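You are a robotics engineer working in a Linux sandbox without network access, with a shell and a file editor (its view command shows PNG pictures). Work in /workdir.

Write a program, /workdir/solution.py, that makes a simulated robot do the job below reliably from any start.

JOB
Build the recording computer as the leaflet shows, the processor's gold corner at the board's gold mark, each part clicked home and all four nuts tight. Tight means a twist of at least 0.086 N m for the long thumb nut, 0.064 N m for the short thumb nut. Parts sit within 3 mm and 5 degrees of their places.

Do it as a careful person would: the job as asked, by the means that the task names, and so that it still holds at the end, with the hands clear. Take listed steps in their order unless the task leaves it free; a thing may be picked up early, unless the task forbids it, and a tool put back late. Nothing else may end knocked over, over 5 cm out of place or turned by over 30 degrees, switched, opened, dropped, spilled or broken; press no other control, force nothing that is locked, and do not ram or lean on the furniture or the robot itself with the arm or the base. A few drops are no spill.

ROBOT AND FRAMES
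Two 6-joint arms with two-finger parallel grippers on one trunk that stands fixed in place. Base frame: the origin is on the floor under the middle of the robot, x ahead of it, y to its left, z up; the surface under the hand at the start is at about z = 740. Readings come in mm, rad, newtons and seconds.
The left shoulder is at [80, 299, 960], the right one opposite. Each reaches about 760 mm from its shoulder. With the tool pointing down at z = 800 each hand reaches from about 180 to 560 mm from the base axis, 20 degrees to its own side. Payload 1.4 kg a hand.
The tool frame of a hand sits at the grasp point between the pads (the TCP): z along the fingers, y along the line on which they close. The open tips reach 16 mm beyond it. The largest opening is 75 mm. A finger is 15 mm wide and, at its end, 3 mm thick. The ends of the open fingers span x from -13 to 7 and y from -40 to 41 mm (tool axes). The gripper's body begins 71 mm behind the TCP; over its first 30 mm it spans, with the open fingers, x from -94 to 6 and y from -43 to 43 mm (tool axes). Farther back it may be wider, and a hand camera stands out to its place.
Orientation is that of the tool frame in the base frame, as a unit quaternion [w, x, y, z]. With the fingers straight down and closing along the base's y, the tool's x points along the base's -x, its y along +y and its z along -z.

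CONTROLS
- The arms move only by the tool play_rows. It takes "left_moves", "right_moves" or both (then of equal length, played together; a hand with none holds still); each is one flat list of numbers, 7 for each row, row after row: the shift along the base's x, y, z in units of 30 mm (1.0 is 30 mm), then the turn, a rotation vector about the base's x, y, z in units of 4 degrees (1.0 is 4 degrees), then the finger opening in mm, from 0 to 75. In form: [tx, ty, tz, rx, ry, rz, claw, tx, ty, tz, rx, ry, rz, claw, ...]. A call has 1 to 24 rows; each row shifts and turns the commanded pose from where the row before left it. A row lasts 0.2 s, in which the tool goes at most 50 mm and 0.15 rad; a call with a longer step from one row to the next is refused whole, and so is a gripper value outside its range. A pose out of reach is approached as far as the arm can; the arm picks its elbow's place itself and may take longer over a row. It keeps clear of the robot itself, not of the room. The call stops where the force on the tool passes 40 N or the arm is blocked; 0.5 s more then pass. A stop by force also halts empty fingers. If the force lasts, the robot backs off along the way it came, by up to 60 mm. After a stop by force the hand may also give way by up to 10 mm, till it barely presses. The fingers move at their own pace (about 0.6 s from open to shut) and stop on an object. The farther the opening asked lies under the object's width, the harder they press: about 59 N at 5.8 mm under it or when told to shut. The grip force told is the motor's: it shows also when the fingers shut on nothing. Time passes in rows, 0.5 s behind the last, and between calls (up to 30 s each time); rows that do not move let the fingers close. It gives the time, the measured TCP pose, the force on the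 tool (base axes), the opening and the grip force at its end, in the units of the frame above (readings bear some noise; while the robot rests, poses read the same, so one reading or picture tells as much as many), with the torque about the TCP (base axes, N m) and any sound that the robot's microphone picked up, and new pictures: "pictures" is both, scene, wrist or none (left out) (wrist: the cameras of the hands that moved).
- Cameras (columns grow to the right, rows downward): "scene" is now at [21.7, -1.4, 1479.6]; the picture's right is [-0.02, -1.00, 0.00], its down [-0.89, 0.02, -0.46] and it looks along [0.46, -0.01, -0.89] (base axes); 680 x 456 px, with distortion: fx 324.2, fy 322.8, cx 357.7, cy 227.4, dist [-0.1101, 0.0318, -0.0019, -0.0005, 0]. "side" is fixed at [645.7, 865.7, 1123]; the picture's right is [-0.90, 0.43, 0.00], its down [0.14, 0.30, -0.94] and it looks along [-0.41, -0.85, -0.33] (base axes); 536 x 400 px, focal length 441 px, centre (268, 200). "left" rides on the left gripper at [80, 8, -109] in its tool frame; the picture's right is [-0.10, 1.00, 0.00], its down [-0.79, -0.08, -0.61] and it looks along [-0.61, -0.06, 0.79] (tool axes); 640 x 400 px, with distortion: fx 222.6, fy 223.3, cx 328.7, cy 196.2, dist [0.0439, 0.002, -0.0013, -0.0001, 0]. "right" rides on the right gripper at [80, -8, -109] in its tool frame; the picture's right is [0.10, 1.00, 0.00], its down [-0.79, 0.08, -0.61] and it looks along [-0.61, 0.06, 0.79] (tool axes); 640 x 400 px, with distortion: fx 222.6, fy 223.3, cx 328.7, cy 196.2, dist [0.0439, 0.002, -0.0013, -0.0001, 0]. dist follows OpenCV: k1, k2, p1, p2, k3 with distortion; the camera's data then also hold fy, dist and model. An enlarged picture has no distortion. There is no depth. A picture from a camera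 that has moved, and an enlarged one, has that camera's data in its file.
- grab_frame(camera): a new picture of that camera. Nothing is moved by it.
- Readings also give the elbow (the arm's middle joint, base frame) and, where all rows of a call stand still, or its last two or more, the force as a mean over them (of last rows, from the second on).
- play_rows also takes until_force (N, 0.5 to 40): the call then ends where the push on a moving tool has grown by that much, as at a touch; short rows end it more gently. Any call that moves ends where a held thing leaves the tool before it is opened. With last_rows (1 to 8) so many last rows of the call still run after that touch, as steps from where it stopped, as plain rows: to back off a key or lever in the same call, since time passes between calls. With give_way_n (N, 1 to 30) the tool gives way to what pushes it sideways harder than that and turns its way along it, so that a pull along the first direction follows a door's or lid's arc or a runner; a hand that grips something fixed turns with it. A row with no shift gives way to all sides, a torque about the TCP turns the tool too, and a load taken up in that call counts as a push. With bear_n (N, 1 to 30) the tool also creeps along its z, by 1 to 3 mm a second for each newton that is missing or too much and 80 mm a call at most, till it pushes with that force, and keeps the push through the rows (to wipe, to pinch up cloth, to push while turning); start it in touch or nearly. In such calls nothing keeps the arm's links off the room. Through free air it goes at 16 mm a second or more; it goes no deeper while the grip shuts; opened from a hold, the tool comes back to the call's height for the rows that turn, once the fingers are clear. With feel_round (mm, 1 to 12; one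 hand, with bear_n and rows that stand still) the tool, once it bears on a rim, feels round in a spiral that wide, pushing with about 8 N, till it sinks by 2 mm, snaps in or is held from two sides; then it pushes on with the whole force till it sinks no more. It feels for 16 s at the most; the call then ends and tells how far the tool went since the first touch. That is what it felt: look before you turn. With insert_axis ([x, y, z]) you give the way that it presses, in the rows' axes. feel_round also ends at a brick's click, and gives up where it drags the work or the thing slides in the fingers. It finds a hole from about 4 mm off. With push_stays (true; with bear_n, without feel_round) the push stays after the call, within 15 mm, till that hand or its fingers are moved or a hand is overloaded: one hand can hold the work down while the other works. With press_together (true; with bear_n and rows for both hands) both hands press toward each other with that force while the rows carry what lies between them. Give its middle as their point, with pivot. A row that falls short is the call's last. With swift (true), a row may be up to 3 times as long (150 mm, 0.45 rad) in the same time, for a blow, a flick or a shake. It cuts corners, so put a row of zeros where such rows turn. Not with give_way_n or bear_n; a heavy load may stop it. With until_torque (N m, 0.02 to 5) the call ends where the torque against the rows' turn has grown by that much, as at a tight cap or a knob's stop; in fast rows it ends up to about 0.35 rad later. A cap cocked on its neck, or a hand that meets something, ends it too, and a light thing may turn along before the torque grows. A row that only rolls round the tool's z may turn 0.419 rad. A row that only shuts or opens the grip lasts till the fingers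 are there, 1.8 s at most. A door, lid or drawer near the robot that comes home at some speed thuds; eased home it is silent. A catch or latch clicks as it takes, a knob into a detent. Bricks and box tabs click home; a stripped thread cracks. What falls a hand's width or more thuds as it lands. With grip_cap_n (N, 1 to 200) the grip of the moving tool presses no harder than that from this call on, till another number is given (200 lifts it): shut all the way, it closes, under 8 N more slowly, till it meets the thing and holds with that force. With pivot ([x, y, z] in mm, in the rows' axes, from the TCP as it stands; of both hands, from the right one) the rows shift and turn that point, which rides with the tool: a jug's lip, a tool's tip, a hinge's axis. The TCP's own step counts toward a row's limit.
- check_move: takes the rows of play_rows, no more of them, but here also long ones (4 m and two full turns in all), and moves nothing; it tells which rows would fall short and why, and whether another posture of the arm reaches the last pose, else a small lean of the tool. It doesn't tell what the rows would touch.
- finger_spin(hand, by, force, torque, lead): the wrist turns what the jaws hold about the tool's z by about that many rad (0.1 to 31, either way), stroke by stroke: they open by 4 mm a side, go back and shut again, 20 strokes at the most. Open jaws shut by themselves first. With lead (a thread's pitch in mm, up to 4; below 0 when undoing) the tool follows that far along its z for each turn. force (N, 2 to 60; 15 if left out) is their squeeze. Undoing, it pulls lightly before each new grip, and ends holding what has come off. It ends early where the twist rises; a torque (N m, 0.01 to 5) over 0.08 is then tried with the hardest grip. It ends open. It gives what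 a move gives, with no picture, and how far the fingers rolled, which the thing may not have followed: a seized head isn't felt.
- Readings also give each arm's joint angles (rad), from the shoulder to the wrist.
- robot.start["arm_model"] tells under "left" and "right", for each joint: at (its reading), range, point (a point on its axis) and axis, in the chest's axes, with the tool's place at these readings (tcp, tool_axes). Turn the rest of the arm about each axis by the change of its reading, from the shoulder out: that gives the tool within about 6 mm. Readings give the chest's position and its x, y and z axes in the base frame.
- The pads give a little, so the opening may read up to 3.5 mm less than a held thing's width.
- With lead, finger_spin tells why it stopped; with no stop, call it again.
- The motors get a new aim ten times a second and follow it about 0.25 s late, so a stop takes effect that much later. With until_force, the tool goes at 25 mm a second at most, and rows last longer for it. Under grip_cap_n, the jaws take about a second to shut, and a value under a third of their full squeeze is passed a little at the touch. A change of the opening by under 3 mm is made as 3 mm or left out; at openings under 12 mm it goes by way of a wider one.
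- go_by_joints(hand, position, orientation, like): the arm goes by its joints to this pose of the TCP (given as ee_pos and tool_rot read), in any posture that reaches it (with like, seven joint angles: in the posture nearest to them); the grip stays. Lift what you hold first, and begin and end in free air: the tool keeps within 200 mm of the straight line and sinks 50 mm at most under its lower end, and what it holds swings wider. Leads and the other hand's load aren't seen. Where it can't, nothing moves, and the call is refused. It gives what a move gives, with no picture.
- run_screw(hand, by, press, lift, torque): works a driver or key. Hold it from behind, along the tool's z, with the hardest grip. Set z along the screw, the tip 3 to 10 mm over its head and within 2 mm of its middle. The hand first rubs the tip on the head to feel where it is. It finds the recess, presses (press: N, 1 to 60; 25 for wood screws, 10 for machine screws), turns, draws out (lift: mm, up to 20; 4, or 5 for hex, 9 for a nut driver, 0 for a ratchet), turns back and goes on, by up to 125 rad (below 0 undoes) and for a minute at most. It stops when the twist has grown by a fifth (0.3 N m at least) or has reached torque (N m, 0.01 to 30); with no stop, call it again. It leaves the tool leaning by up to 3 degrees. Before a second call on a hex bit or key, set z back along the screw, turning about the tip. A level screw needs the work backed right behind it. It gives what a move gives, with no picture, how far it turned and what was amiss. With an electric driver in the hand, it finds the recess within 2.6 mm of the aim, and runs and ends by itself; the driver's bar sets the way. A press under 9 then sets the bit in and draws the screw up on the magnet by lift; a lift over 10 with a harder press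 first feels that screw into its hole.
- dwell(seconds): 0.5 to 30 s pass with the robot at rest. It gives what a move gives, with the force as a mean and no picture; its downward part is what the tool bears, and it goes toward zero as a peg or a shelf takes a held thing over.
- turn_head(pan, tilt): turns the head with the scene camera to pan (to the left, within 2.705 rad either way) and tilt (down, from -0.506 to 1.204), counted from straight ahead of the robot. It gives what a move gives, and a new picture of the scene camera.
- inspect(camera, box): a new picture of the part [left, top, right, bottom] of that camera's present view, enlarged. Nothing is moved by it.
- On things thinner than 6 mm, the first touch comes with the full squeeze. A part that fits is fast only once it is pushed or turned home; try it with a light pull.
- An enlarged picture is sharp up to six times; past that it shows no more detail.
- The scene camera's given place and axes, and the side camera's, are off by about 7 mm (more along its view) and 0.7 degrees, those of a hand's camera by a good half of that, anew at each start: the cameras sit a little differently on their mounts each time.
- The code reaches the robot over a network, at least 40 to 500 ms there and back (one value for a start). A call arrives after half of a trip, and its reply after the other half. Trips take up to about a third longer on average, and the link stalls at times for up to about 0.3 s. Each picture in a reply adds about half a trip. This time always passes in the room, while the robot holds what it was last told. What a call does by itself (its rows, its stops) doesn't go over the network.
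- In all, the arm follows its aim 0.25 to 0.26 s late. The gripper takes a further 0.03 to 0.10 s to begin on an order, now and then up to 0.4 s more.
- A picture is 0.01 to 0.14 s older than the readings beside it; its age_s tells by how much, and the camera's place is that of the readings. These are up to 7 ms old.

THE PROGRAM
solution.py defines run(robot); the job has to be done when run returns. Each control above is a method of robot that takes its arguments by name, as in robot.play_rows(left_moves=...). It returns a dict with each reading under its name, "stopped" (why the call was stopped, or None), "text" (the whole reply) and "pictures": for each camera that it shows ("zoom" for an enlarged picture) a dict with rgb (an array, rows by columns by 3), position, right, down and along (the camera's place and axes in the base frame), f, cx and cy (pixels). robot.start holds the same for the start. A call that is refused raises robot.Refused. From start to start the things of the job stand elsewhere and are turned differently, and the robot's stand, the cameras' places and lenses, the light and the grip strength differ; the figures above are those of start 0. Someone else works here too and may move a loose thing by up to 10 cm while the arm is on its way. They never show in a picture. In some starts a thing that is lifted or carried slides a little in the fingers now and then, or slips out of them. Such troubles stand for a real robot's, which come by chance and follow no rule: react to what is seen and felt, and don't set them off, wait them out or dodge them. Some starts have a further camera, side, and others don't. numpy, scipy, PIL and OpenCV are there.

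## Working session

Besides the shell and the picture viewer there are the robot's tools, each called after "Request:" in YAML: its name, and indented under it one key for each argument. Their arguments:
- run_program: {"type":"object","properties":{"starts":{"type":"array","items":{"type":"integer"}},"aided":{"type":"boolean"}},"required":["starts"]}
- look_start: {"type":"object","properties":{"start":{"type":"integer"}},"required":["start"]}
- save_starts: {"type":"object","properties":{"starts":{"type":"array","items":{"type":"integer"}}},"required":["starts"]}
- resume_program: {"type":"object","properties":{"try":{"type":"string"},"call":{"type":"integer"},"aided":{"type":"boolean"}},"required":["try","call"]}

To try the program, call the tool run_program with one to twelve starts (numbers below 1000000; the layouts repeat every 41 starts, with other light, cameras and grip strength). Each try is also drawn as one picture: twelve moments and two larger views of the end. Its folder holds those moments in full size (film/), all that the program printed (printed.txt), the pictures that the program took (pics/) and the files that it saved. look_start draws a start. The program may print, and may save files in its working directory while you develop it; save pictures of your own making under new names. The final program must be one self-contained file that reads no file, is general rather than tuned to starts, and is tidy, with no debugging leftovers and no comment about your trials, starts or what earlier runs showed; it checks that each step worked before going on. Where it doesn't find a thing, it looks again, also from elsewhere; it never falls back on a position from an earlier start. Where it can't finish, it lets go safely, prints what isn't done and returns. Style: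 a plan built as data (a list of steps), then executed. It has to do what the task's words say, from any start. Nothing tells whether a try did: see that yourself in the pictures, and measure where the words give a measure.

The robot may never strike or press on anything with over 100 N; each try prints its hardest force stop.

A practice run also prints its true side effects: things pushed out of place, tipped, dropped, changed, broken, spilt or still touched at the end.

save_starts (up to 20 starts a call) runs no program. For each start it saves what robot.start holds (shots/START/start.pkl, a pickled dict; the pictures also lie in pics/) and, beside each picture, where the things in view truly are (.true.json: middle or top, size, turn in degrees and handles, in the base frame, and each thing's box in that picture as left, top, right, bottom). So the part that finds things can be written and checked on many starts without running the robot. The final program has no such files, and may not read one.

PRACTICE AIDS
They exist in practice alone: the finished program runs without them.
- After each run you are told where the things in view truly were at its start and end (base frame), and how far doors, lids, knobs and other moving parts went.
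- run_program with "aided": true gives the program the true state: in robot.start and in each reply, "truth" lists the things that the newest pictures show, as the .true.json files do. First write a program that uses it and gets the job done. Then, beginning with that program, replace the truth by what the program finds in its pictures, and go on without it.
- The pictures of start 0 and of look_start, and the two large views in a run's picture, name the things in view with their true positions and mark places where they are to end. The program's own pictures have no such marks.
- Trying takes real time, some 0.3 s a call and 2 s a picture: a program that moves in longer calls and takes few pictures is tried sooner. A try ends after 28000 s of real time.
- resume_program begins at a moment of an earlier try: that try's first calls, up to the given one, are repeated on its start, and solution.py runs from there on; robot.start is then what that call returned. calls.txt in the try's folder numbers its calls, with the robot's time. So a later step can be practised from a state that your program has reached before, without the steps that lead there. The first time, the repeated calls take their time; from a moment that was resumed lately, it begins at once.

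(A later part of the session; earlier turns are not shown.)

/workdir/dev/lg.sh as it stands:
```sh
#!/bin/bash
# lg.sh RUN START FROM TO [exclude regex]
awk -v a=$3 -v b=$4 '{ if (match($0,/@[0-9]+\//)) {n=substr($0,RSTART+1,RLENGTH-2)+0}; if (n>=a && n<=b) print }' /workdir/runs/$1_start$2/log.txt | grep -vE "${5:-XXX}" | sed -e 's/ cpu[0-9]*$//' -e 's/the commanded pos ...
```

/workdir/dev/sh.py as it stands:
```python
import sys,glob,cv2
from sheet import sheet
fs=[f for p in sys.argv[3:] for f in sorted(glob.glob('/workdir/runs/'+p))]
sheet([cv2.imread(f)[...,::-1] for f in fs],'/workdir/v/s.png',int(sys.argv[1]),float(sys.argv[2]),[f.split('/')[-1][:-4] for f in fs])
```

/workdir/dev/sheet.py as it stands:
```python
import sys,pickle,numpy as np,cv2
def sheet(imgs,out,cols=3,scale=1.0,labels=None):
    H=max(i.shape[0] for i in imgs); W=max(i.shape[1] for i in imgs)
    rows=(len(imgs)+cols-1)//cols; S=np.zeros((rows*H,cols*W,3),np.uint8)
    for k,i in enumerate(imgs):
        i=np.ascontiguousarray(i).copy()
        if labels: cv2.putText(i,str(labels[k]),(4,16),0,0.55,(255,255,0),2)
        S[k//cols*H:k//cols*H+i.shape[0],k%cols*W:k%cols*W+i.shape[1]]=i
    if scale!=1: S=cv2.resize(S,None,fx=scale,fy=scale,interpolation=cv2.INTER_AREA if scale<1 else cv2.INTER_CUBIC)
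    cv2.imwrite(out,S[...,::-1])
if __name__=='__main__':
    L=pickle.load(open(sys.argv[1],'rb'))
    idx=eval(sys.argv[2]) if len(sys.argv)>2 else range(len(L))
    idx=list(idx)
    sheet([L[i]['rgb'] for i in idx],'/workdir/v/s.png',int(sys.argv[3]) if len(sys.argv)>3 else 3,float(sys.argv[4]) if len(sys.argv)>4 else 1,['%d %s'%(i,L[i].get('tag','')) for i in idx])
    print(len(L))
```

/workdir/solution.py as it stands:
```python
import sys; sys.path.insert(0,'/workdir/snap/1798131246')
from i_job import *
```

View /workdir/v/s.png

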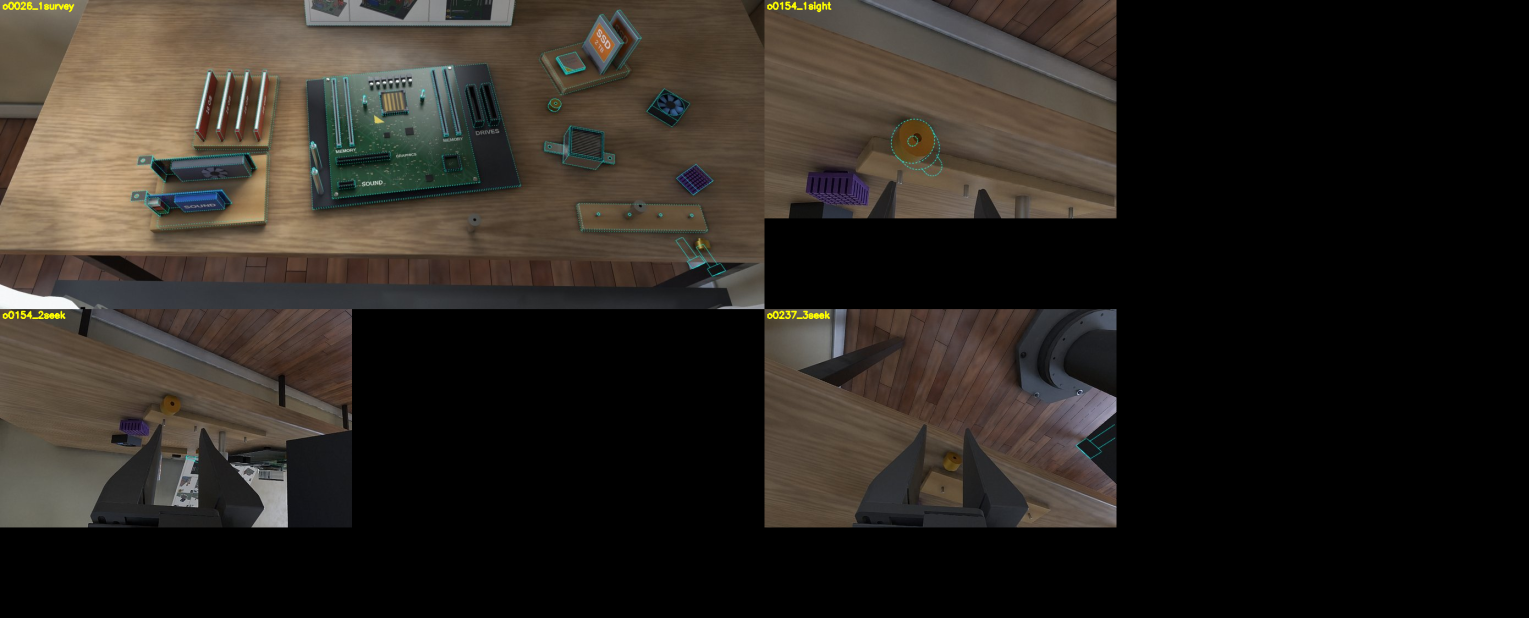

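```bash
cd /workdir; F="frame|views|travel|look|stroke|miss|press|lower"; W=150 dev/lg.sh 035 9 829 890 "$F" | head -14; echo; W=150 dev/lg.sh 035 15 1456 1490 "$F" | head -9; echo;  W=150 dev/lg.sh 035 17 991 1015 "$F" | head -12; echo; W=150 dev/lg.sh 035 14 856 880 "$F" | head -8; for x in "9 83[0-9] sound" "15 146[0-9] graphics" "17 100[0-9] sound" "14 86[0-9] sound"; do set -- $x; grep -E "^$2 " runs/035_start$1/truth.txt | tr ';' '\n' | grep $3 | sort -u | head -1; done; cd dev; python sh.py 4 0.6 '035_start9/o083*sight.jpg' '035_start15/o146*sight.jpg' '035_start17/o100*sight.jpg' '035_start14/o08[67]*sight.jpg'
```

```text
===== click in the sound card @829/1240
route 6.6 ['l19', 'la38', 'ra62', 'r30'] @829/1240
 sight sound card [((0.64), (0.69))] 0 [-2.6 1.3 -0.8|-3.5 -2.7 5.0]
 sight sound card [((0.66), (0.68))] 0 [1.7 -0.7 -0.5|0.2 0.5 -0.0]
 approach 21 56.4 [-0.6 -1.3 0.2] [-0.1 -0.1 -0.3|1.2 -0.4 1.4]
 grip left 45.9 42.4 F [ 0.6 -1.3 0.3] [0.3 -0.1 0.3|-0.1 1.5 -0.4] @845/1266
TROUBLE Astray the sound card was not caught @847/1268
route 6.9 ['l4', 'la21', 'ra79', 'r30'] @874/1273
 sight sound card [((0.67), (0.7))] 0 [-5.6 0.1 -1.2|-1.8 -4.1 1.3]
 sight sound card [((0.66), (0.69))] 0 [0.3 -0.5 0.1|0.9 -0.4 -0.6]
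 approach 20 56.4 [-0.8 0.1 0.9] [-0.0 -0.1 0.2|0.9 -0.2 0.3]
 grip left 50.9 42.4 F [-0.8 -0.1 -0.4] [-0.1 -0.0 -0.1|0.8 -0.1 -1.0] @888/1302
TROUBLE Astray the sound card was not caught @890/1305

===== click in the graphics card @1456/2094
route 8.0 ['r10', 'ra75', 'la32', 'l0'] @1456/2094
 sight graphics card [((0.68), (0.79))] 0 [0.3 1.7 0.6|-10.6 -2.0 7.5]
 sight graphics card [((0.73), (0.79))] 0 [0.0 -0.4 -0.1|0.7 -0.8 2.0]
 approach 24 75.0 out of reach [0.5 0.7 1.3] [0.2 -0.1 -0.1|1.3 0.2 13.1]
TROUBLE Trouble the fingers met something beside the graphics card @1469/2112
route 7.9 ['r11', 'ra75', 'la32', 'l0'] @1469/2112
 sight graphics card [((0.76), (0.78))] 0 [-0.2 0.5 0.1|-0.7 0.7 -2.1]
 sight graphics card [((0.73), (0.78))] 0 [0.2 -0.5 -0.2|0.7 -0.6 2.0]

===== click in the sound card @991/1480
route inf @991/1480
 sight sound card [((0.67), (0.72))] 3 [-2.4 0.5 0.5|-2.7 -2.0 4.6]
TROUBLE Trouble the sound card cannot be brought to its place as it lies @996/1494
route 7.1 ['l22', 'la35', 'ra59', 'r30'] @996/1494
 sight sound card [((0.72), (0.73))] 3 [-0.7 -0.7 0.1|0.2 -0.2 -0.4]
 sight sound card [((0.68), (0.71))] 3 [-1.3 1.0 -0.1|0.2 0.2 -0.8]
 approach 29 50.4 stopped in row 7 (left hand): the force on the tool changed by as much as was asked; the commanded pose now lies on the row's line, 
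TROUBLE Trouble the fingers met something beside the sound card @1005/1508
route 7.5 ['l22', 'la48', 'ra39', 'r30'] @1005/1508
 sight sound card [((0.74), (0.74))] 3 [-0.8 -0.7 -0.2|0.0 0.2 -0.9]
 sight sound card [((0.7), (0.71))] 3 [-0.1 0.2 0.2|-0.1 0.2 0.3]

===== click in the sound card @856/1424
route 7.9 ['l14', 'la66', 'ra43', 'r45'] @856/1424
 sight sound card [((0.66), (0.67))] 0 [-2.6 -2.7 -0.5|1.0 1.1 -1.3]
 sight sound card [((0.63), (0.71))] 0 [2.1 0.7 -0.6|0.3 1.7 -2.7]
 approach 17 56.4 [ 0.8 -0.4 1.3] [0.1 -0.0 -0.2|0.1 -1.0 0.8]
 grip left 50.9 42.4 F [0.1 0.2 0. ] [0.1 0.1 -0.3|-0.5 0.6 -0.1] @876/1459
TROUBLE Astray the sound card was not caught @878/1461
 sound card [377.0, 547.0, 748.0] y-38.0 t90
 graphics card [245.0, 174.0, 758.0] y173.0 t89
 sound card [295.0, 398.0, 756.0] y-175.0 t107
 sound card [316.0, 529.0, 760.0] y25.0 t90
```

View /workdir/v/s.png

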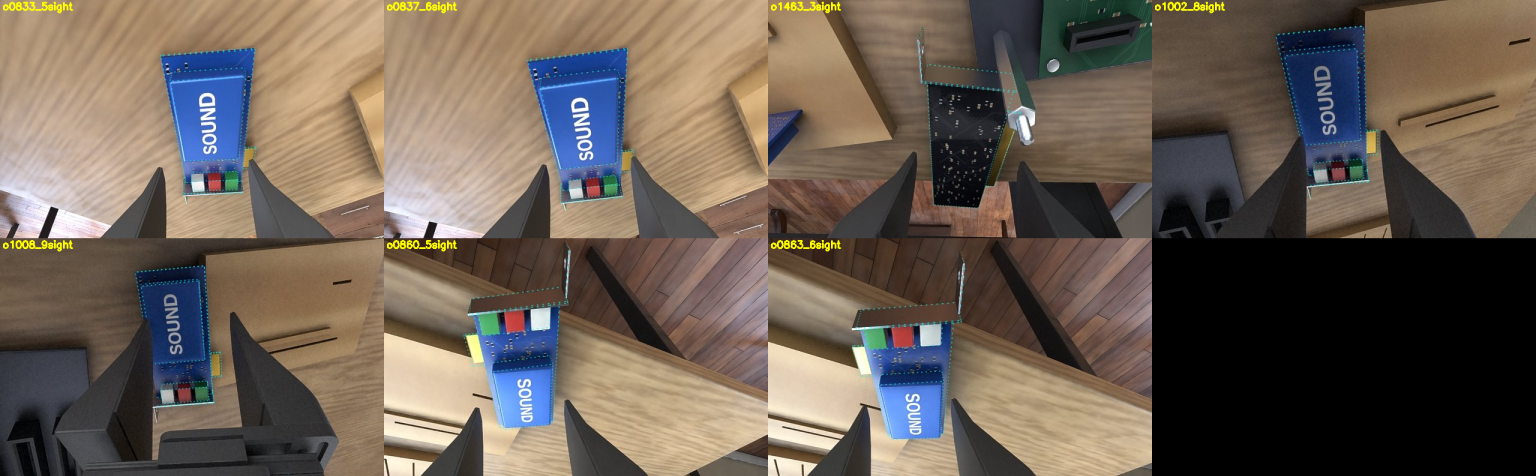

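```bash
cd /workdir; wc src/*; cat build.py
```

```text
      0       0       0 src/__pycache__
    258    1168    9253 src/a_geometry.py
    286    1909   13349 src/b_models.py
    450    3018   23820 src/c_vision.py
    155    1045    8505 src/d_finding.py
     27     107    1338 src/devlog.py
    344    2181   17046 src/e_arm.py
    221    1484   12796 src/f_bench.py
    296    2256   17754 src/g_planning.py
    385    2418   20586 src/h_skills.py
      6      71     395 src/header.txt
     89     445    3656 src/i_job.py
   2517   16102  128498 total
"""python build.py dev|final"""
import sys,glob,re
if sys.argv[1]=='dev':
    import shutil,time,os
    d='/workdir/snap/%d'%time.time(); shutil.copytree('/workdir/src',d,ignore=shutil.ignore_patterns('__pycache__'))
    open('/workdir/solution.py','w').write("import sys; sys.path.insert(0,'%s')\nfrom i_job import *\n"%d)
else:
    parts=[]
    for f in sorted(glob.glob('/workdir/src/[a-i]_*.py')):
        lines=[]
        for l in open(f).read().split('\n'):
            if re.match(r'from [a-i]_\w+ import \*',l) or l.endswith('# dev') or re.match(r'\s*(LOG|SHOT|MARK)\(',l): continue
            lines.append(l.replace('# final: ',''))
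        parts.append('\n'.join(lines).strip('\n'))
    head=open('/workdir/src/header.txt').read()
    open(sys.argv[2] if len(sys.argv)>2 else '/workdir/solution.py','w').write(head+'\n\n\n'.join(parts)+'\n')wc: src/__pycache__: Is a directory
```

```bash
cd /workdir; cat src/header.txt src/a_geometry.py src/b_models.py
```

```text
"""Builds the recording computer with two arms.

The head's camera surveys the table. The hands' cameras find their own poses from the grain of the table and the
board, which corrects the arms' readings, and they find the parts by fitting their shapes to the edges in close-ups.
A planner picks the arm and the grasps for each part. PLAN, at the end, lists the steps in the leaflet's order.
"""
import functools
import itertools
import math
from collections import Counter
from dataclasses import dataclass

import cv2
import numpy as np
from scipy.sparse.csgraph import dijkstra
from scipy.spatial import ConvexHull
from scipy.spatial.transform import Rotation

TABLE = 740.0
HANDS = {"left": -1, "right": 1}
X, Y, Z = np.eye(3)
PI = np.pi
rad = np.radians
norm = np.linalg.norm
cv2.setNumThreads(1)
from devlog import LOG, SHOT, ST, MARK, RESUME  # dev


class Trouble(Exception):
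    """A move or a step did not work as planned."""


class Astray(Trouble):
    """Something is not where it was taken to be."""


# ---------------------------------------------------------------- poses (4 x 4, mm)

def shift(x=0.0, y=0.0, z=0.0):
    T = np.eye(4)
    T[:3, 3] = x, y, z
    return T


def turn(vector):
    T = np.eye(4)
    T[:3, :3] = cv2.Rodrigues(np.array(vector, float))[0]
    return T


def turn_of(T):
    return Rotation.from_matrix(T[:3, :3]).as_rotvec()


def at(T, point):
    """The pose T, moved to a point."""
    T = T.copy()
    T[:3, 3] = point
    return T


def axes(x, y, z, point=(0, 0, 0)):
    T = shift(*point)
    T[:3, :3] = np.array([x, y, z], float).T
    return T


def inv(T):
    return axes(*T[:3, :3], -T[:3, 3] @ T[:3, :3])


def apply(T, points):
    return np.asarray(points, float) @ T[:3, :3].T + T[:3, 3]


def nudged(T, step):
    """T turned about its own origin by step[:3] and shifted by step[3:], in the outer axes."""
    return at(turn(step[:3]) @ T, T[:3, 3] + step[3:])


def about(point, T):
    """The move T, made about a point."""
    return shift(*point) @ T @ shift(*-np.asarray(point))


def step_to(A, B):
    return np.r_[turn_of(B @ inv(A)), B[:3, 3] - A[:3, 3]]


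def apart(A, B):
    """Distance in mm and angle in degrees between two poses."""
    step = step_to(A, B)
    return norm(step[3:]), np.degrees(norm(step[:3]))


def unit(v):
    return v / np.maximum(norm(v, axis=-1, keepdims=True), 1e-9)


def yaw_of(T):
    return np.arctan2(T[1, 0], T[0, 0])


def flat(x, y, yaw, z=TABLE):
    return shift(x, y, z) @ turn(Z * yaw)


def downward(yaw, tilt=0.0, point=(0, 0, 0)):
    """A tool that points down, tipped forward by a tilt."""
    return at(turn(Z * yaw) @ turn(Y * (PI - tilt)), point)


def swing(a, b):
    """The least turn that takes direction a to direction b."""
    return turn(unit(np.cross(a, b)) * np.arccos(np.clip(unit(a) @ unit(b), -1, 1)))


# ---------------------------------------------------------------- shapes

class Shape:
    """Convex solids for sight and clearance, edges for fitting, and coloured spots for telling things apart.

    A row of edges holds a point, a direction, a weight by length for searching, and a more even one for fitting.
    """

    def __init__(self, spacing=2.5):
        self.spacing = spacing
        self.solids = []
        self.corners = []
        self.rollers = []
        self.wire = np.zeros((0, 3))
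        self.edges = np.zeros((0, 8))
        self.spots = {}

    def _along(self, a, b, least=1):
        count = max(least, int(round(norm(b - a) / self.spacing)))
        return a + np.outer((np.arange(count) + 0.5) / count, b - a)

    def line(self, a, b, weight=1.0):
        a, b = np.array(a, float), np.array(b, float)
        if weight:
            length = norm(b - a)
            points = self._along(a, b, min(4, math.ceil(length)))
            weights = weight * np.array([length / self.spacing, 4 * min(length, length ** 0.4 * 2) ** 0.7]) / len(points)
            self.edges = np.vstack([self.edges, [np.r_[p, unit(b - a), weights] for p in points]])
        return self

    def loop(self, corners, weight=1.0):
        for a, b in zip(corners, np.roll(corners, 1, axis=0)):
            self.line(a, b, weight)
        return self

    def rect(self, xs, ys, z, weight=1.0):
        return self.loop([(xs[i], ys[j], z) for i, j in ((0, 0), (1, 0), (1, 1), (0, 1))], weight)

    def ring(self, x, y, z, radius, weight=1.0):
        count = max(12, int(2 * PI * radius / self.spacing))
        a = np.arange(count) * 2 * PI / count
        points = np.c_[x + radius * np.cos(a), y + radius * np.sin(a), np.full(count, z)]
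        tangents = np.c_[-np.sin(a), np.cos(a), 0 * a]
        if weight:
            weights = np.tile([weight, weight * 20 * radius ** 0.4 / count], (count, 1))
            self.edges = np.vstack([self.edges, np.c_[points, tangents, weights]])
        return self

    def solid(self, corners):
        corners = np.array(corners, float)
        hull = ConvexHull(corners)
        middle = corners.mean(0)
        self.solids.append((np.unique(hull.equations.round(5), axis=0), middle, norm(corners - middle, axis=1).max()))
        self.corners.append(corners)
        wire = [corners[hull.vertices]]
        for face, others, plane in zip(hull.simplices, hull.neighbors, hull.equations):
            for k, other in enumerate(others):
                a, b = np.delete(face, k)
                if tuple(plane) < tuple(hull.equations[other]) and plane[:3] @ hull.equations[other][:3] < 0.99:
                    wire.append(self._along(corners[a], corners[b]))
        self.wire = np.vstack([self.wire] + wire)
        return self

    def box(self, xs, ys, zs, top=1.0, sides=1.0, foot=1.0):
        """A box; top, sides and foot weigh its edges in a fit."""
        self.solid(list(itertools.product(xs, ys, zs)))
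        self.rect(xs, ys, zs[1], top).rect(xs, ys, zs[0], foot)
        for x, y in itertools.product(xs, ys):
            self.line((x, y, zs[0]), (x, y, zs[1]), sides)
        return self

    def rod(self, x, y, radius, zs, top=1.0, sides=1.0, foot=1.0):
        a = np.arange(8) * PI / 4
        self.solid([(x + radius * np.cos(t), y + radius * np.sin(t), z) for t in a for z in zs])
        self.ring(x, y, zs[1], radius, top).ring(x, y, zs[0], radius, foot)
        if sides:
            self.rollers.append((self._along(np.array([x, y, zs[0]]), np.array([x, y, zs[1]])), radius, sides))
        return self

    def paint(self, colour, xs, ys, zs, count=5):
        grid = [np.linspace(*span, count) if np.ndim(span) else [span] for span in (xs, ys, zs)]
        return self.dots(colour, list(itertools.product(*grid)))

    def dots(self, colour, points):
        self.spots[colour] = np.vstack([self.spots.get(colour, np.zeros((0, 3))), points])
        return self

    def outline(self, eye):
        """Edge points, their directions and weights as seen from an eye, with the flanks of rods."""
        rows = [self.edges]
        for axis, radius, weight in self.rollers:
            aside = unit(np.cross(Z, eye - axis[0])) * radius
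            rows += [np.c_[axis + s * aside, np.tile(np.r_[Z, weight, weight * 5 / len(axis) ** 0.6], (len(axis), 1))] for s in (1, -1)]
        return np.vstack(rows)

    def hides(self, eye, points, margin=-0.1):
        """Which points lie behind or in the shape, grown by a margin, as seen from an eye."""
        hidden = np.zeros(len(points), bool)
        length = norm(points - eye, axis=1)
        ways = (points - eye) / np.maximum(length, 1e-6)[:, None]
        for planes, middle, size in self.solids:
            depth = np.clip(ways @ (middle - eye), 0, length)
            near = np.flatnonzero(~hidden & (norm(eye + ways * depth[:, None] - middle, axis=1) < size + 2 * abs(margin)))
            if len(near):
                rate = ways[near] @ planes[:, :3].T
                rate[abs(rate) < 1e-9] = 1e-9
                meet = (margin - planes[:, :3] @ eye - planes[:, 3]) / rate
                enter = np.where(rate < 0, meet, 0).max(1)
                leave = np.where(rate > 0, meet, np.inf).min(1)
                hidden[near] = (enter < leave) & (enter < length[near] - 0.2)
        return hidden

    def distance(self, points, enough):
        """The least distance from points to the shape, exact only below `enough`."""
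        least = enough
        for planes, middle, size in self.solids:
            near = points[((points - middle) ** 2).sum(1) < (size + max(least, 0)) ** 2]
            if len(near):
                least = min(least, (near @ planes[:, :3].T + planes[:, 3]).max(1).min())
        return least

    def ball(self):
        if not hasattr(self, "_ball"):
            middle = (self.wire.max(0) + self.wire.min(0)) / 2
            self._ball = middle, norm(self.wire - middle, axis=1).max()
        return self._ball


def hidden(bodies, eye, points, margin=-0.1):
    """Which points are hidden by any of the bodies, given as (shape, pose)."""
    result = np.zeros(len(points), bool)
    for shape, T in bodies:
        back = inv(T)
        result |= shape.hides(apply(back, eye), apply(back, points), margin)
    return result


def clearance(movers, bodies, enough=12.0):
    """The least gap between two lists of bodies, exact only below `enough`."""
    least = enough
    for (a, A), (b, B) in itertools.product(movers, bodies):
        (middle_a, size_a), (middle_b, size_b) = a.ball(), b.ball()
        if norm(apply(A, middle_a) - apply(B, middle_b)) < size_a + size_b + least:
            T = inv(B) @ A
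            least = b.distance(apply(T, a.wire), least)
            least = a.distance(apply(inv(T), b.wire), least)
    return least
from a_geometry import *


# ---------------------------------------------------------------- the robot's own shapes

def pm(half, middle=0.0):
    return middle - half, middle + half


def finger_shape(side):
    """One finger, its inner face at y = 0."""
    shape = Shape(3.0)
    levels = ((16, -5, 3), (3, -17, 5.1), (-11, -33, 7.6), (-35, -72, 17), (-60, -100, 22))
    for pair in zip(levels, levels[1:]):
        shape.solid([(x, y, z) for z, back, thick in pair
                     for x, y in ((6.3, 0), (back, 0), (6.3, side * thick), (back, side * 0.6 * thick))])
    return shape


def finger_outline(opening):
    """The edges of both fingers that the hand's camera sees."""
    shape = Shape(1.0)
    outer = ((3.06, 14.4), (4.93, 3.9), (6.5, -5.1), (7.6, -11.1), (10.06, -17.1), (13.4, -25.1))
    inner = ((6.3, 16), (-4.6, 16), (-7.7, 12.9), (-16.7, 2.9), (-23, -7.1))
    for side in (1, -1):
        y = side * opening / 2
        for chain in ([(6.3, y + side * t, z) for t, z in outer], [(x, y, z) for x, z in inner]):
            for a, b in zip(chain, chain[1:]):
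                shape.line(a, b)
        shape.line((6.3, y + side * 0.4, 16), (6.3, y + side * 2.4, 16), 4)
    return shape


FINGERS = {side: finger_shape(side) for side in (1, -1)}
PALM = (Shape(8.0).box((-96, 8), pm(44), (-87, -58)).rod(-44, 0, 34, (-200, -85)).box((-85, 5), pm(40), (-280, -195))
        .box((-20, 70), pm(14), (-135, -115)).box((62, 100), pm(26), (-140, -104)))
FOREARM_SHAPE = Shape(15.0).rod(0, 0, 48, (-35, 280))
TRUNK = Shape(15.0).box((-100, 165), pm(432), (798, 866)).box((-100, 115), pm(250), (600, 800))
TABLE_TOP = Shape(400.0).box((0, 1200), pm(1000), (TABLE - 200, TABLE))


def finger_bodies(tool, opening):
    return [(shape, tool @ shift(y=side * opening / 2)) for side, shape in FINGERS.items()]


def hand_bodies(tool, opening):
    return finger_bodies(tool, opening) + [(PALM, tool)]


def lift_for(tool, body, way=Z):
    """How far the tool has to back off along a way for its fingertips to be clear of a body."""
    tips = apply(tool, [(6.3, 0, 16), (-5, 0, 16), (-17, 0, 3)])
    return max((apply(body[1], body[0].wire) @ way).max() - (tips @ way).min() + 4, 12)


# ---------------------------------------------------------------- the frame with its board; z = 0 is the table

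BOARD_TOP = 26.4
MEMORY_SLOTS = [(x, 41.8) for x in (-82, 82, -104, 104)]
STUDS = [(x, 50) for x in (-52, 52)]
POSTS = [(-141, -58.2), (-141, -103.1)]
BAYS = [(145, 30), (173, 30)]


def frame_shape():
    shape = Shape(4.0).box((-156, 192), pm(130), (8.6, 12.6), foot=0.3).box(pm(122), pm(122), (24.8, BOARD_TOP), foot=0.3)

    def socket(xs, ys, top):
        shape.box(xs, ys, (BOARD_TOP, top), foot=0.5)

    for x, y in MEMORY_SLOTS:
        socket(pm(3.47, x), pm(71, y), 32.4)
    socket((-110.5, -19.5), pm(4.04, -58), 37.4)
    socket((-110.5, -83), pm(4.04, -103), 37.4)
    socket(pm(14, 82), pm(14, -82), 31.4)
    socket(pm(23.5), pm(23.5, 50), 31.4)
    for x, y in itertools.product((-18.5, 18.5), (31.5, 68.5)):
        shape.box(pm(5, x), pm(5, y), (31.4, 34.4), 0, 0, 0)
    for x, y in STUDS:
        shape.rod(x, y, 3.6, (BOARD_TOP, 40), 0.3, 0.3, 0).rod(x, y, 2, (40, 57), 0.3, 0.3, 0)
    for x, y in POSTS:
        shape.rod(x, y, 4.6, (12.6, 91.3), 0.5, 0.3, 0).rod(x, y, 2, (91.3, 102), 0.5, 0.3, 0)
    for x, y in BAYS:
        shape.box(pm(8.1, x), pm(39.8, y), (12.6, 32.6))
    shape.box(pm(42), (84, 106), (BOARD_TOP, 37), 0, 0, 0)
    shape.paint("green", (-60, 60), (-115, -15), BOARD_TOP).paint("green", (-68, -30), (20, 80), BOARD_TOP, 3)
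    return shape.paint("grey", (128, 186), (-124, -50), 12.6).paint("grey", (-152, -130), (-30, 124), 12.6)


# ---------------------------------------------------------------- the parts; z = 0 is a part's lowest point

def processor_shape():
    shape = Shape(1.5).box(pm(20), pm(20), (0, 2), sides=0, foot=0.5).box(pm(19.1), pm(19.1), (2, 6.2), foot=0.3)
    shape.line((-5.1, -19.1, 6.2), (-19.1, -5.1, 6.2), 3)
    shape.dots("gold", [(x - 17, y - 17, 6.2) for x in (0, 2, 4, 6) for y in (0, 2, 4, 6) if x + y < 8])
    return shape.paint("grey", (-5, 16), (-5, 16), 6.2)


def heat_sink_shape():
    shape = Shape().box(pm(60), pm(9), (4, 7), sides=0, foot=0.3).box(pm(28), pm(28), (7, 36.1), top=0.3)
    shape.box(pm(28), pm(28), (36.1, 41.1), foot=0).rect(pm(25.3), pm(25.3), 41.1).box(pm(18), pm(18), (0, 4), 0, 0, 0)
    for x in (-52, 52):
        shape.ring(x, 0, 7, 2.7).paint("grey", pm(4, 0.8 * x), pm(6), 7, 3)
    return shape.paint("grey", pm(23), pm(23), 41.1)


def fan_shape():
    shape = Shape().box(pm(25), pm(25), (0, 20)).ring(0, 0, 20, 23.4, 0.5)
    shape.dots("blue", [(r * np.cos(a), r * np.sin(a), 20) for r in (12, 16, 19) for a in np.arange(16) * PI / 8])
    return shape.dots("grey", [(x, y, 20) for x in (-22, 22) for y in (-22, 22)] + [(0, 0, 20)])


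def chip_cooler_shape():
    shape = Shape(2.0).box(pm(18), pm(18), (5.4, 21)).box(pm(10), pm(10), (0, 5.4), 0, 0, 0)
    return shape.paint("purple", pm(16), pm(16), 21, 7)


def nut_shape(height, colour):
    shape = Shape(1.5).rod(0, 0, 10, (height - 12, height), 1, 0.5, 0.4).rod(0, 0, 5.5, (0, height - 12), 0, 0.4, 0.5)
    shape.ring(0, 0, height, 2.25, 1.5).ring(0, 0, 0, 2.25, 1.5)
    around = [(np.cos(a), np.sin(a)) for a in np.arange(12) * PI / 6]
    rings = ((7, height), (4.5, height), (4, 0), (10, height - 6), (5.5, 0.5 * (height - 12)), (8, height - 12))
    return shape.dots(colour, [(r * c, r * s, z) for r, z in rings for c, s in around])


def memory_shape():
    shape = Shape(3.0).box(pm(3.3), pm(65.2), (6.8, 38.8)).box(pm(0.8), pm(66.7), (0, 6.8), 0, 0.3, 0.3)
    shape.rect(pm(2.4), pm(60), 39).paint("grey", 0, pm(56), 39, 12)
    for x, ys in itertools.product((-3.3, 3.3), ((-61, -25), (25, 61))):
        shape.paint("red", x, ys, (16, 35), 4)
    return shape


def card_shape(length, tongue):
    """A card; x = 0 at the hole in its tab, y = 0 in its board."""
    shape = Shape(3.0).box((-7.8, 14.5), pm(8), (62.2, 63), 2, 0, 0).ring(0, 0, 63, 3).box((14.1, 15), (-14, 6.2), (9, 63))
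    return shape.box((15, length), pm(0.8), (9.2, 61.4), foot=0.7).box((32.7, tongue), pm(0.8), (0, 9.2), 0, 1, 1)


def graphics_shape():
    shape = card_shape(165, 119.3).box((43, 157), (-15.8, -0.8), (11, 58.5), 0.7, 0.7, 0.7)
    shape.paint("grey", (25, 158), 0.8, (15, 55), 7).paint("grey", (48, 152), -15.8, (15, 55), 7)
    return shape.paint("grey", (48, 152), (-12, -4), 58.5)


def sound_shape():
    shape = card_shape(127.6, 55.8).box((55.1, 118.4), (-11.5, -0.8), (14, 56.4), 0.6, 0.6, 0.6)
    shape.box((15, 29), (-10.9, -0.8), (13, 54), 0.4, 0.4, 0.4)
    shape.paint("blue", (25, 122), 0.8, (15, 55), 7).paint("blue", (58, 114), -11.5, (18, 51), 6)
    return shape.paint("blue", (58, 114), (-9, -3), 56.4)


def drive_shape():
    shape = Shape(3.0).box(pm(3.5), pm(35), (0, 100), foot=0.5)
    shape.loop([(-3.55, y, z) for y, z in ((-27.6, 39.5), (27.6, 39.5), (27.6, 88.5), (-27.6, 88.5))])
    for y in (-1, 1):
        shape.paint("orange", -3.5, pm(1.5, 24.5 * y), (43, 85), 4).paint("grey", -3.5, 31.5 * y, (30, 95))
    return shape.paint("orange", -3.5, pm(22), (42, 45), 4).paint("grey", 0, pm(30), 100, 8)


# ---------------------------------------------------------------- what else stands on the table

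def pin_board_shape():
    shape = Shape(4.0).box(pm(100), pm(22), (0, 10), foot=0.5)
    for x in (-75, -25, 25, 75):
        shape.rod(x, 0, 2, (10, 20), 0.2, 0, 0)
    return shape


def leaflet_shape(height):
    """The leaflet on its stand, up to a height."""
    lean = 0.27 * height
    shape = Shape(5.0).solid([(x, y, z) for y in pm(210) for x, z in ((0, 0), (lean, height), (2.2 * lean, 0))])
    shape.line((-0.2, -210, 1), (-0.2, 210, 1))
    for y in pm(210):
        shape.line((-0.2, y, 1), (lean - 0.2, y, height), 3)
    return shape.paint("grey", 1.2, pm(204), 5, 40)


# ---------------------------------------------------------------- kinds of things

@dataclass(eq=False)
class Rest:
    """A way to lie: the side that points down, the height of what bears it, and how far it may stray from both."""
    down: np.ndarray
    height: float = 0.0
    degrees: float = 0.5
    mm: float = 0.5
    rare: bool = False
    level: tuple = (0, 0, 0)    # an axis about which it cannot lean


@dataclass(eq=False)
class Grasp:
    pose: np.ndarray            # of the tool, in the part's frame
    width: float
    cost: float


def pinch(axis, width, points, cost=0.0):
    """Grasps that close along an axis at one of the points, the best point first, with the fingers at any angle."""
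    first = np.roll(axis, 1)
    for point, sign, angle in itertools.product(points, (1, -1), rad(np.arange(0, 360, 15))):
        way = apply(turn(axis * angle), first)
        pose = axes(np.cross(sign * axis, way), sign * axis, way, point) @ shift(-0.7, 0, -12)
        yield Grasp(pose, width, cost + norm(np.subtract(point, points[0])) / 40)


@dataclass(eq=False)
class Kind:
    name: str
    shape: Shape
    colour: str                 # what gives it away in a picture
    folds: int                  # how many turns about its z leave it the same; 0 if it is round
    rests: list
    pinches: list = ()
    plug: tuple = (0, 0, 0)     # where it meets resistance as it is pushed home

    def resting(self, rest, yaw):
        """Its pose in that rest, with its middle over the origin."""
        T = turn(Z * yaw) @ (turn(Y * PI) if rest.down[2] > 0.99 else swing(rest.down, -Z))
        x, y, _ = apply(T, self.shape.ball()[0])
        return shift(-x, -y, TABLE + rest.height - apply(T, self.shape.wire)[:, 2].min()) @ T

    def likenesses(self):
        """The turns that leave it the same."""
        return np.array([turn(Z * a) for a in np.linspace(0, 2 * PI, self.folds or 24, endpoint=False)])

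    def grasps(self):
        """Its grasps in which nothing but the pads touches it."""
        body = [(self.shape, np.eye(4))]
        return [grasp for entry in self.pinches for grasp in pinch(*entry)
                if clearance(finger_bodies(grasp.pose, grasp.width + 2), body, 1) > 0
                and clearance([(PALM, grasp.pose)], body, 6) > 5]


def block(name, length, width, height):
    return Kind(name, Shape(4.0).box(pm(length / 2), pm(width / 2), (0, height), foot=0.5), "", 2, [Rest(-Z)])


def tumbled(*downs):
    return [Rest(down, 0, 3, 3, True) for down in downs]


def nut_rests(side):
    return [Rest(down, height, degrees) for down, degrees in ((-Z, 0.5), (Z, 0.5), (side, 3)) for height in (0, 10)]


def upright(*heights):
    return [(0, 0, z) for z in heights]


CARD_RESTS = [Rest(-Z, 8, 2, level=Y)] + [Rest(side * Y, 0, 6, 6) for side in (1, -1)] + [
    Rest(unit(side * Y + lean * Z), 3, 8, 6, True) for side in (1, -1) for lean in (0.3, -0.3)]

FRAME = Kind("frame", frame_shape(), "green", 1, [Rest(-Z, 8.6 + dz, 0.3, 15) for dz in (0, -14, 14)])
LEAFLET_FOOT = Kind("leaflet", leaflet_shape(60), "", 1, [Rest(-Z)])
LEAFLET = Kind("leaflet", leaflet_shape(320), "", 1, [Rest(-Z)])
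PIN_BOARD = Kind("pin board", pin_board_shape(), "", 2, [Rest(-Z)])
MEMORY_RACK = block("memory rack", 132, 151, 14)
CARD_RACK = block("card rack", 170, 122, 16)
STAND = block("stand", 140, 90, 18)
PROCESSOR = Kind("processor", processor_shape(), "gold", 1, [Rest(-Z, 26), Rest(-Z, rare=True)] + tumbled(Z),
                 [(axis, 40, upright(4.5, 6, 7.5)) for axis in (X, Y)])
HEAT_SINK = Kind("heat sink", heat_sink_shape(), "grey", 2, [Rest(-Z)] + tumbled(Z, Y),
                 [(axis, 56, upright(26, 33)) for axis in (X, Y)])
LONG_NUT = Kind("long nut", nut_shape(46, "grey"), "", 0, nut_rests(unit(X - 0.132 * Z)), [(Y, 20, upright(39))])
FAN = Kind("fan", fan_shape(), "blue", 4, [Rest(-Z)] + tumbled(X), [(X, 50, upright(12, 15))])
MEMORY = Kind("memory stick", memory_shape(), "red", 2, [Rest(-Z, 6.5, 3, level=X)] + tumbled(X),
              [(X, 6.6, [(0, y, z) for y in (0, 14, 35, 55) for z in (26, 32)]), (Z, 39, [(0, 0, 19.5), (0, 35, 19.5)], 1)])
CHIP_COOLER = Kind("chip cooler", chip_cooler_shape(), "purple", 4, [Rest(-Z)] + tumbled(X), [(X, 36, upright(12, 15))])
GRAPHICS = Kind("graphics card", graphics_shape(), "grey", 1, CARD_RESTS,
                [(Y, 16.6, [(x, -7.5, z) for x, z in ((76, 44), (60, 44), (95, 44), (120, 44), (145, 35))]),
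                 (Z, 61.4, [(x, y, 30.7) for x in (90, 65, 112) for y in (0, -4)], 0.3),
                 (Z, 47.5, [(x, -8, 34.75) for x in (90, 65, 120)], 0.3)], (76, 0, 0))
SOUND = Kind("sound card", sound_shape(), "blue", 1, CARD_RESTS,
             [(Y, 12.3, [(x, -5.35, z) for x, z in ((64, 44), (80, 44), (105, 44), (64, 26), (105, 26))]),
              (Y, 1.6, [(42, 0, z) for z in (50, 56, 18)]),
              (Z, 52.2, [(x, y, 35.3) for x in (70, 100) for y in (0, -4)], 0.3),
              (Z, 42.4, [(x, -7, 35.2) for x in (70, 100)], 0.3)], (44, 0, 0))
SHORT_NUT = Kind("short nut", nut_shape(17, "gold"), "gold", 0, nut_rests(X), [(Y, 20, upright(10, 12.5))])
DRIVE = Kind("drive", drive_shape(), "orange", 1, [Rest(-Z, 5, 2, level=X)] + tumbled(X, -X),
             [(X, 7, [(0, 0, 80), (0, 0, 90), (0, 20, 80), (0, -20, 80), (0, 20, 50), (0, -20, 50), (0, 0, 20)]),
              (Y, 70, upright(80, 92, 62, 45), 1.0)])
```

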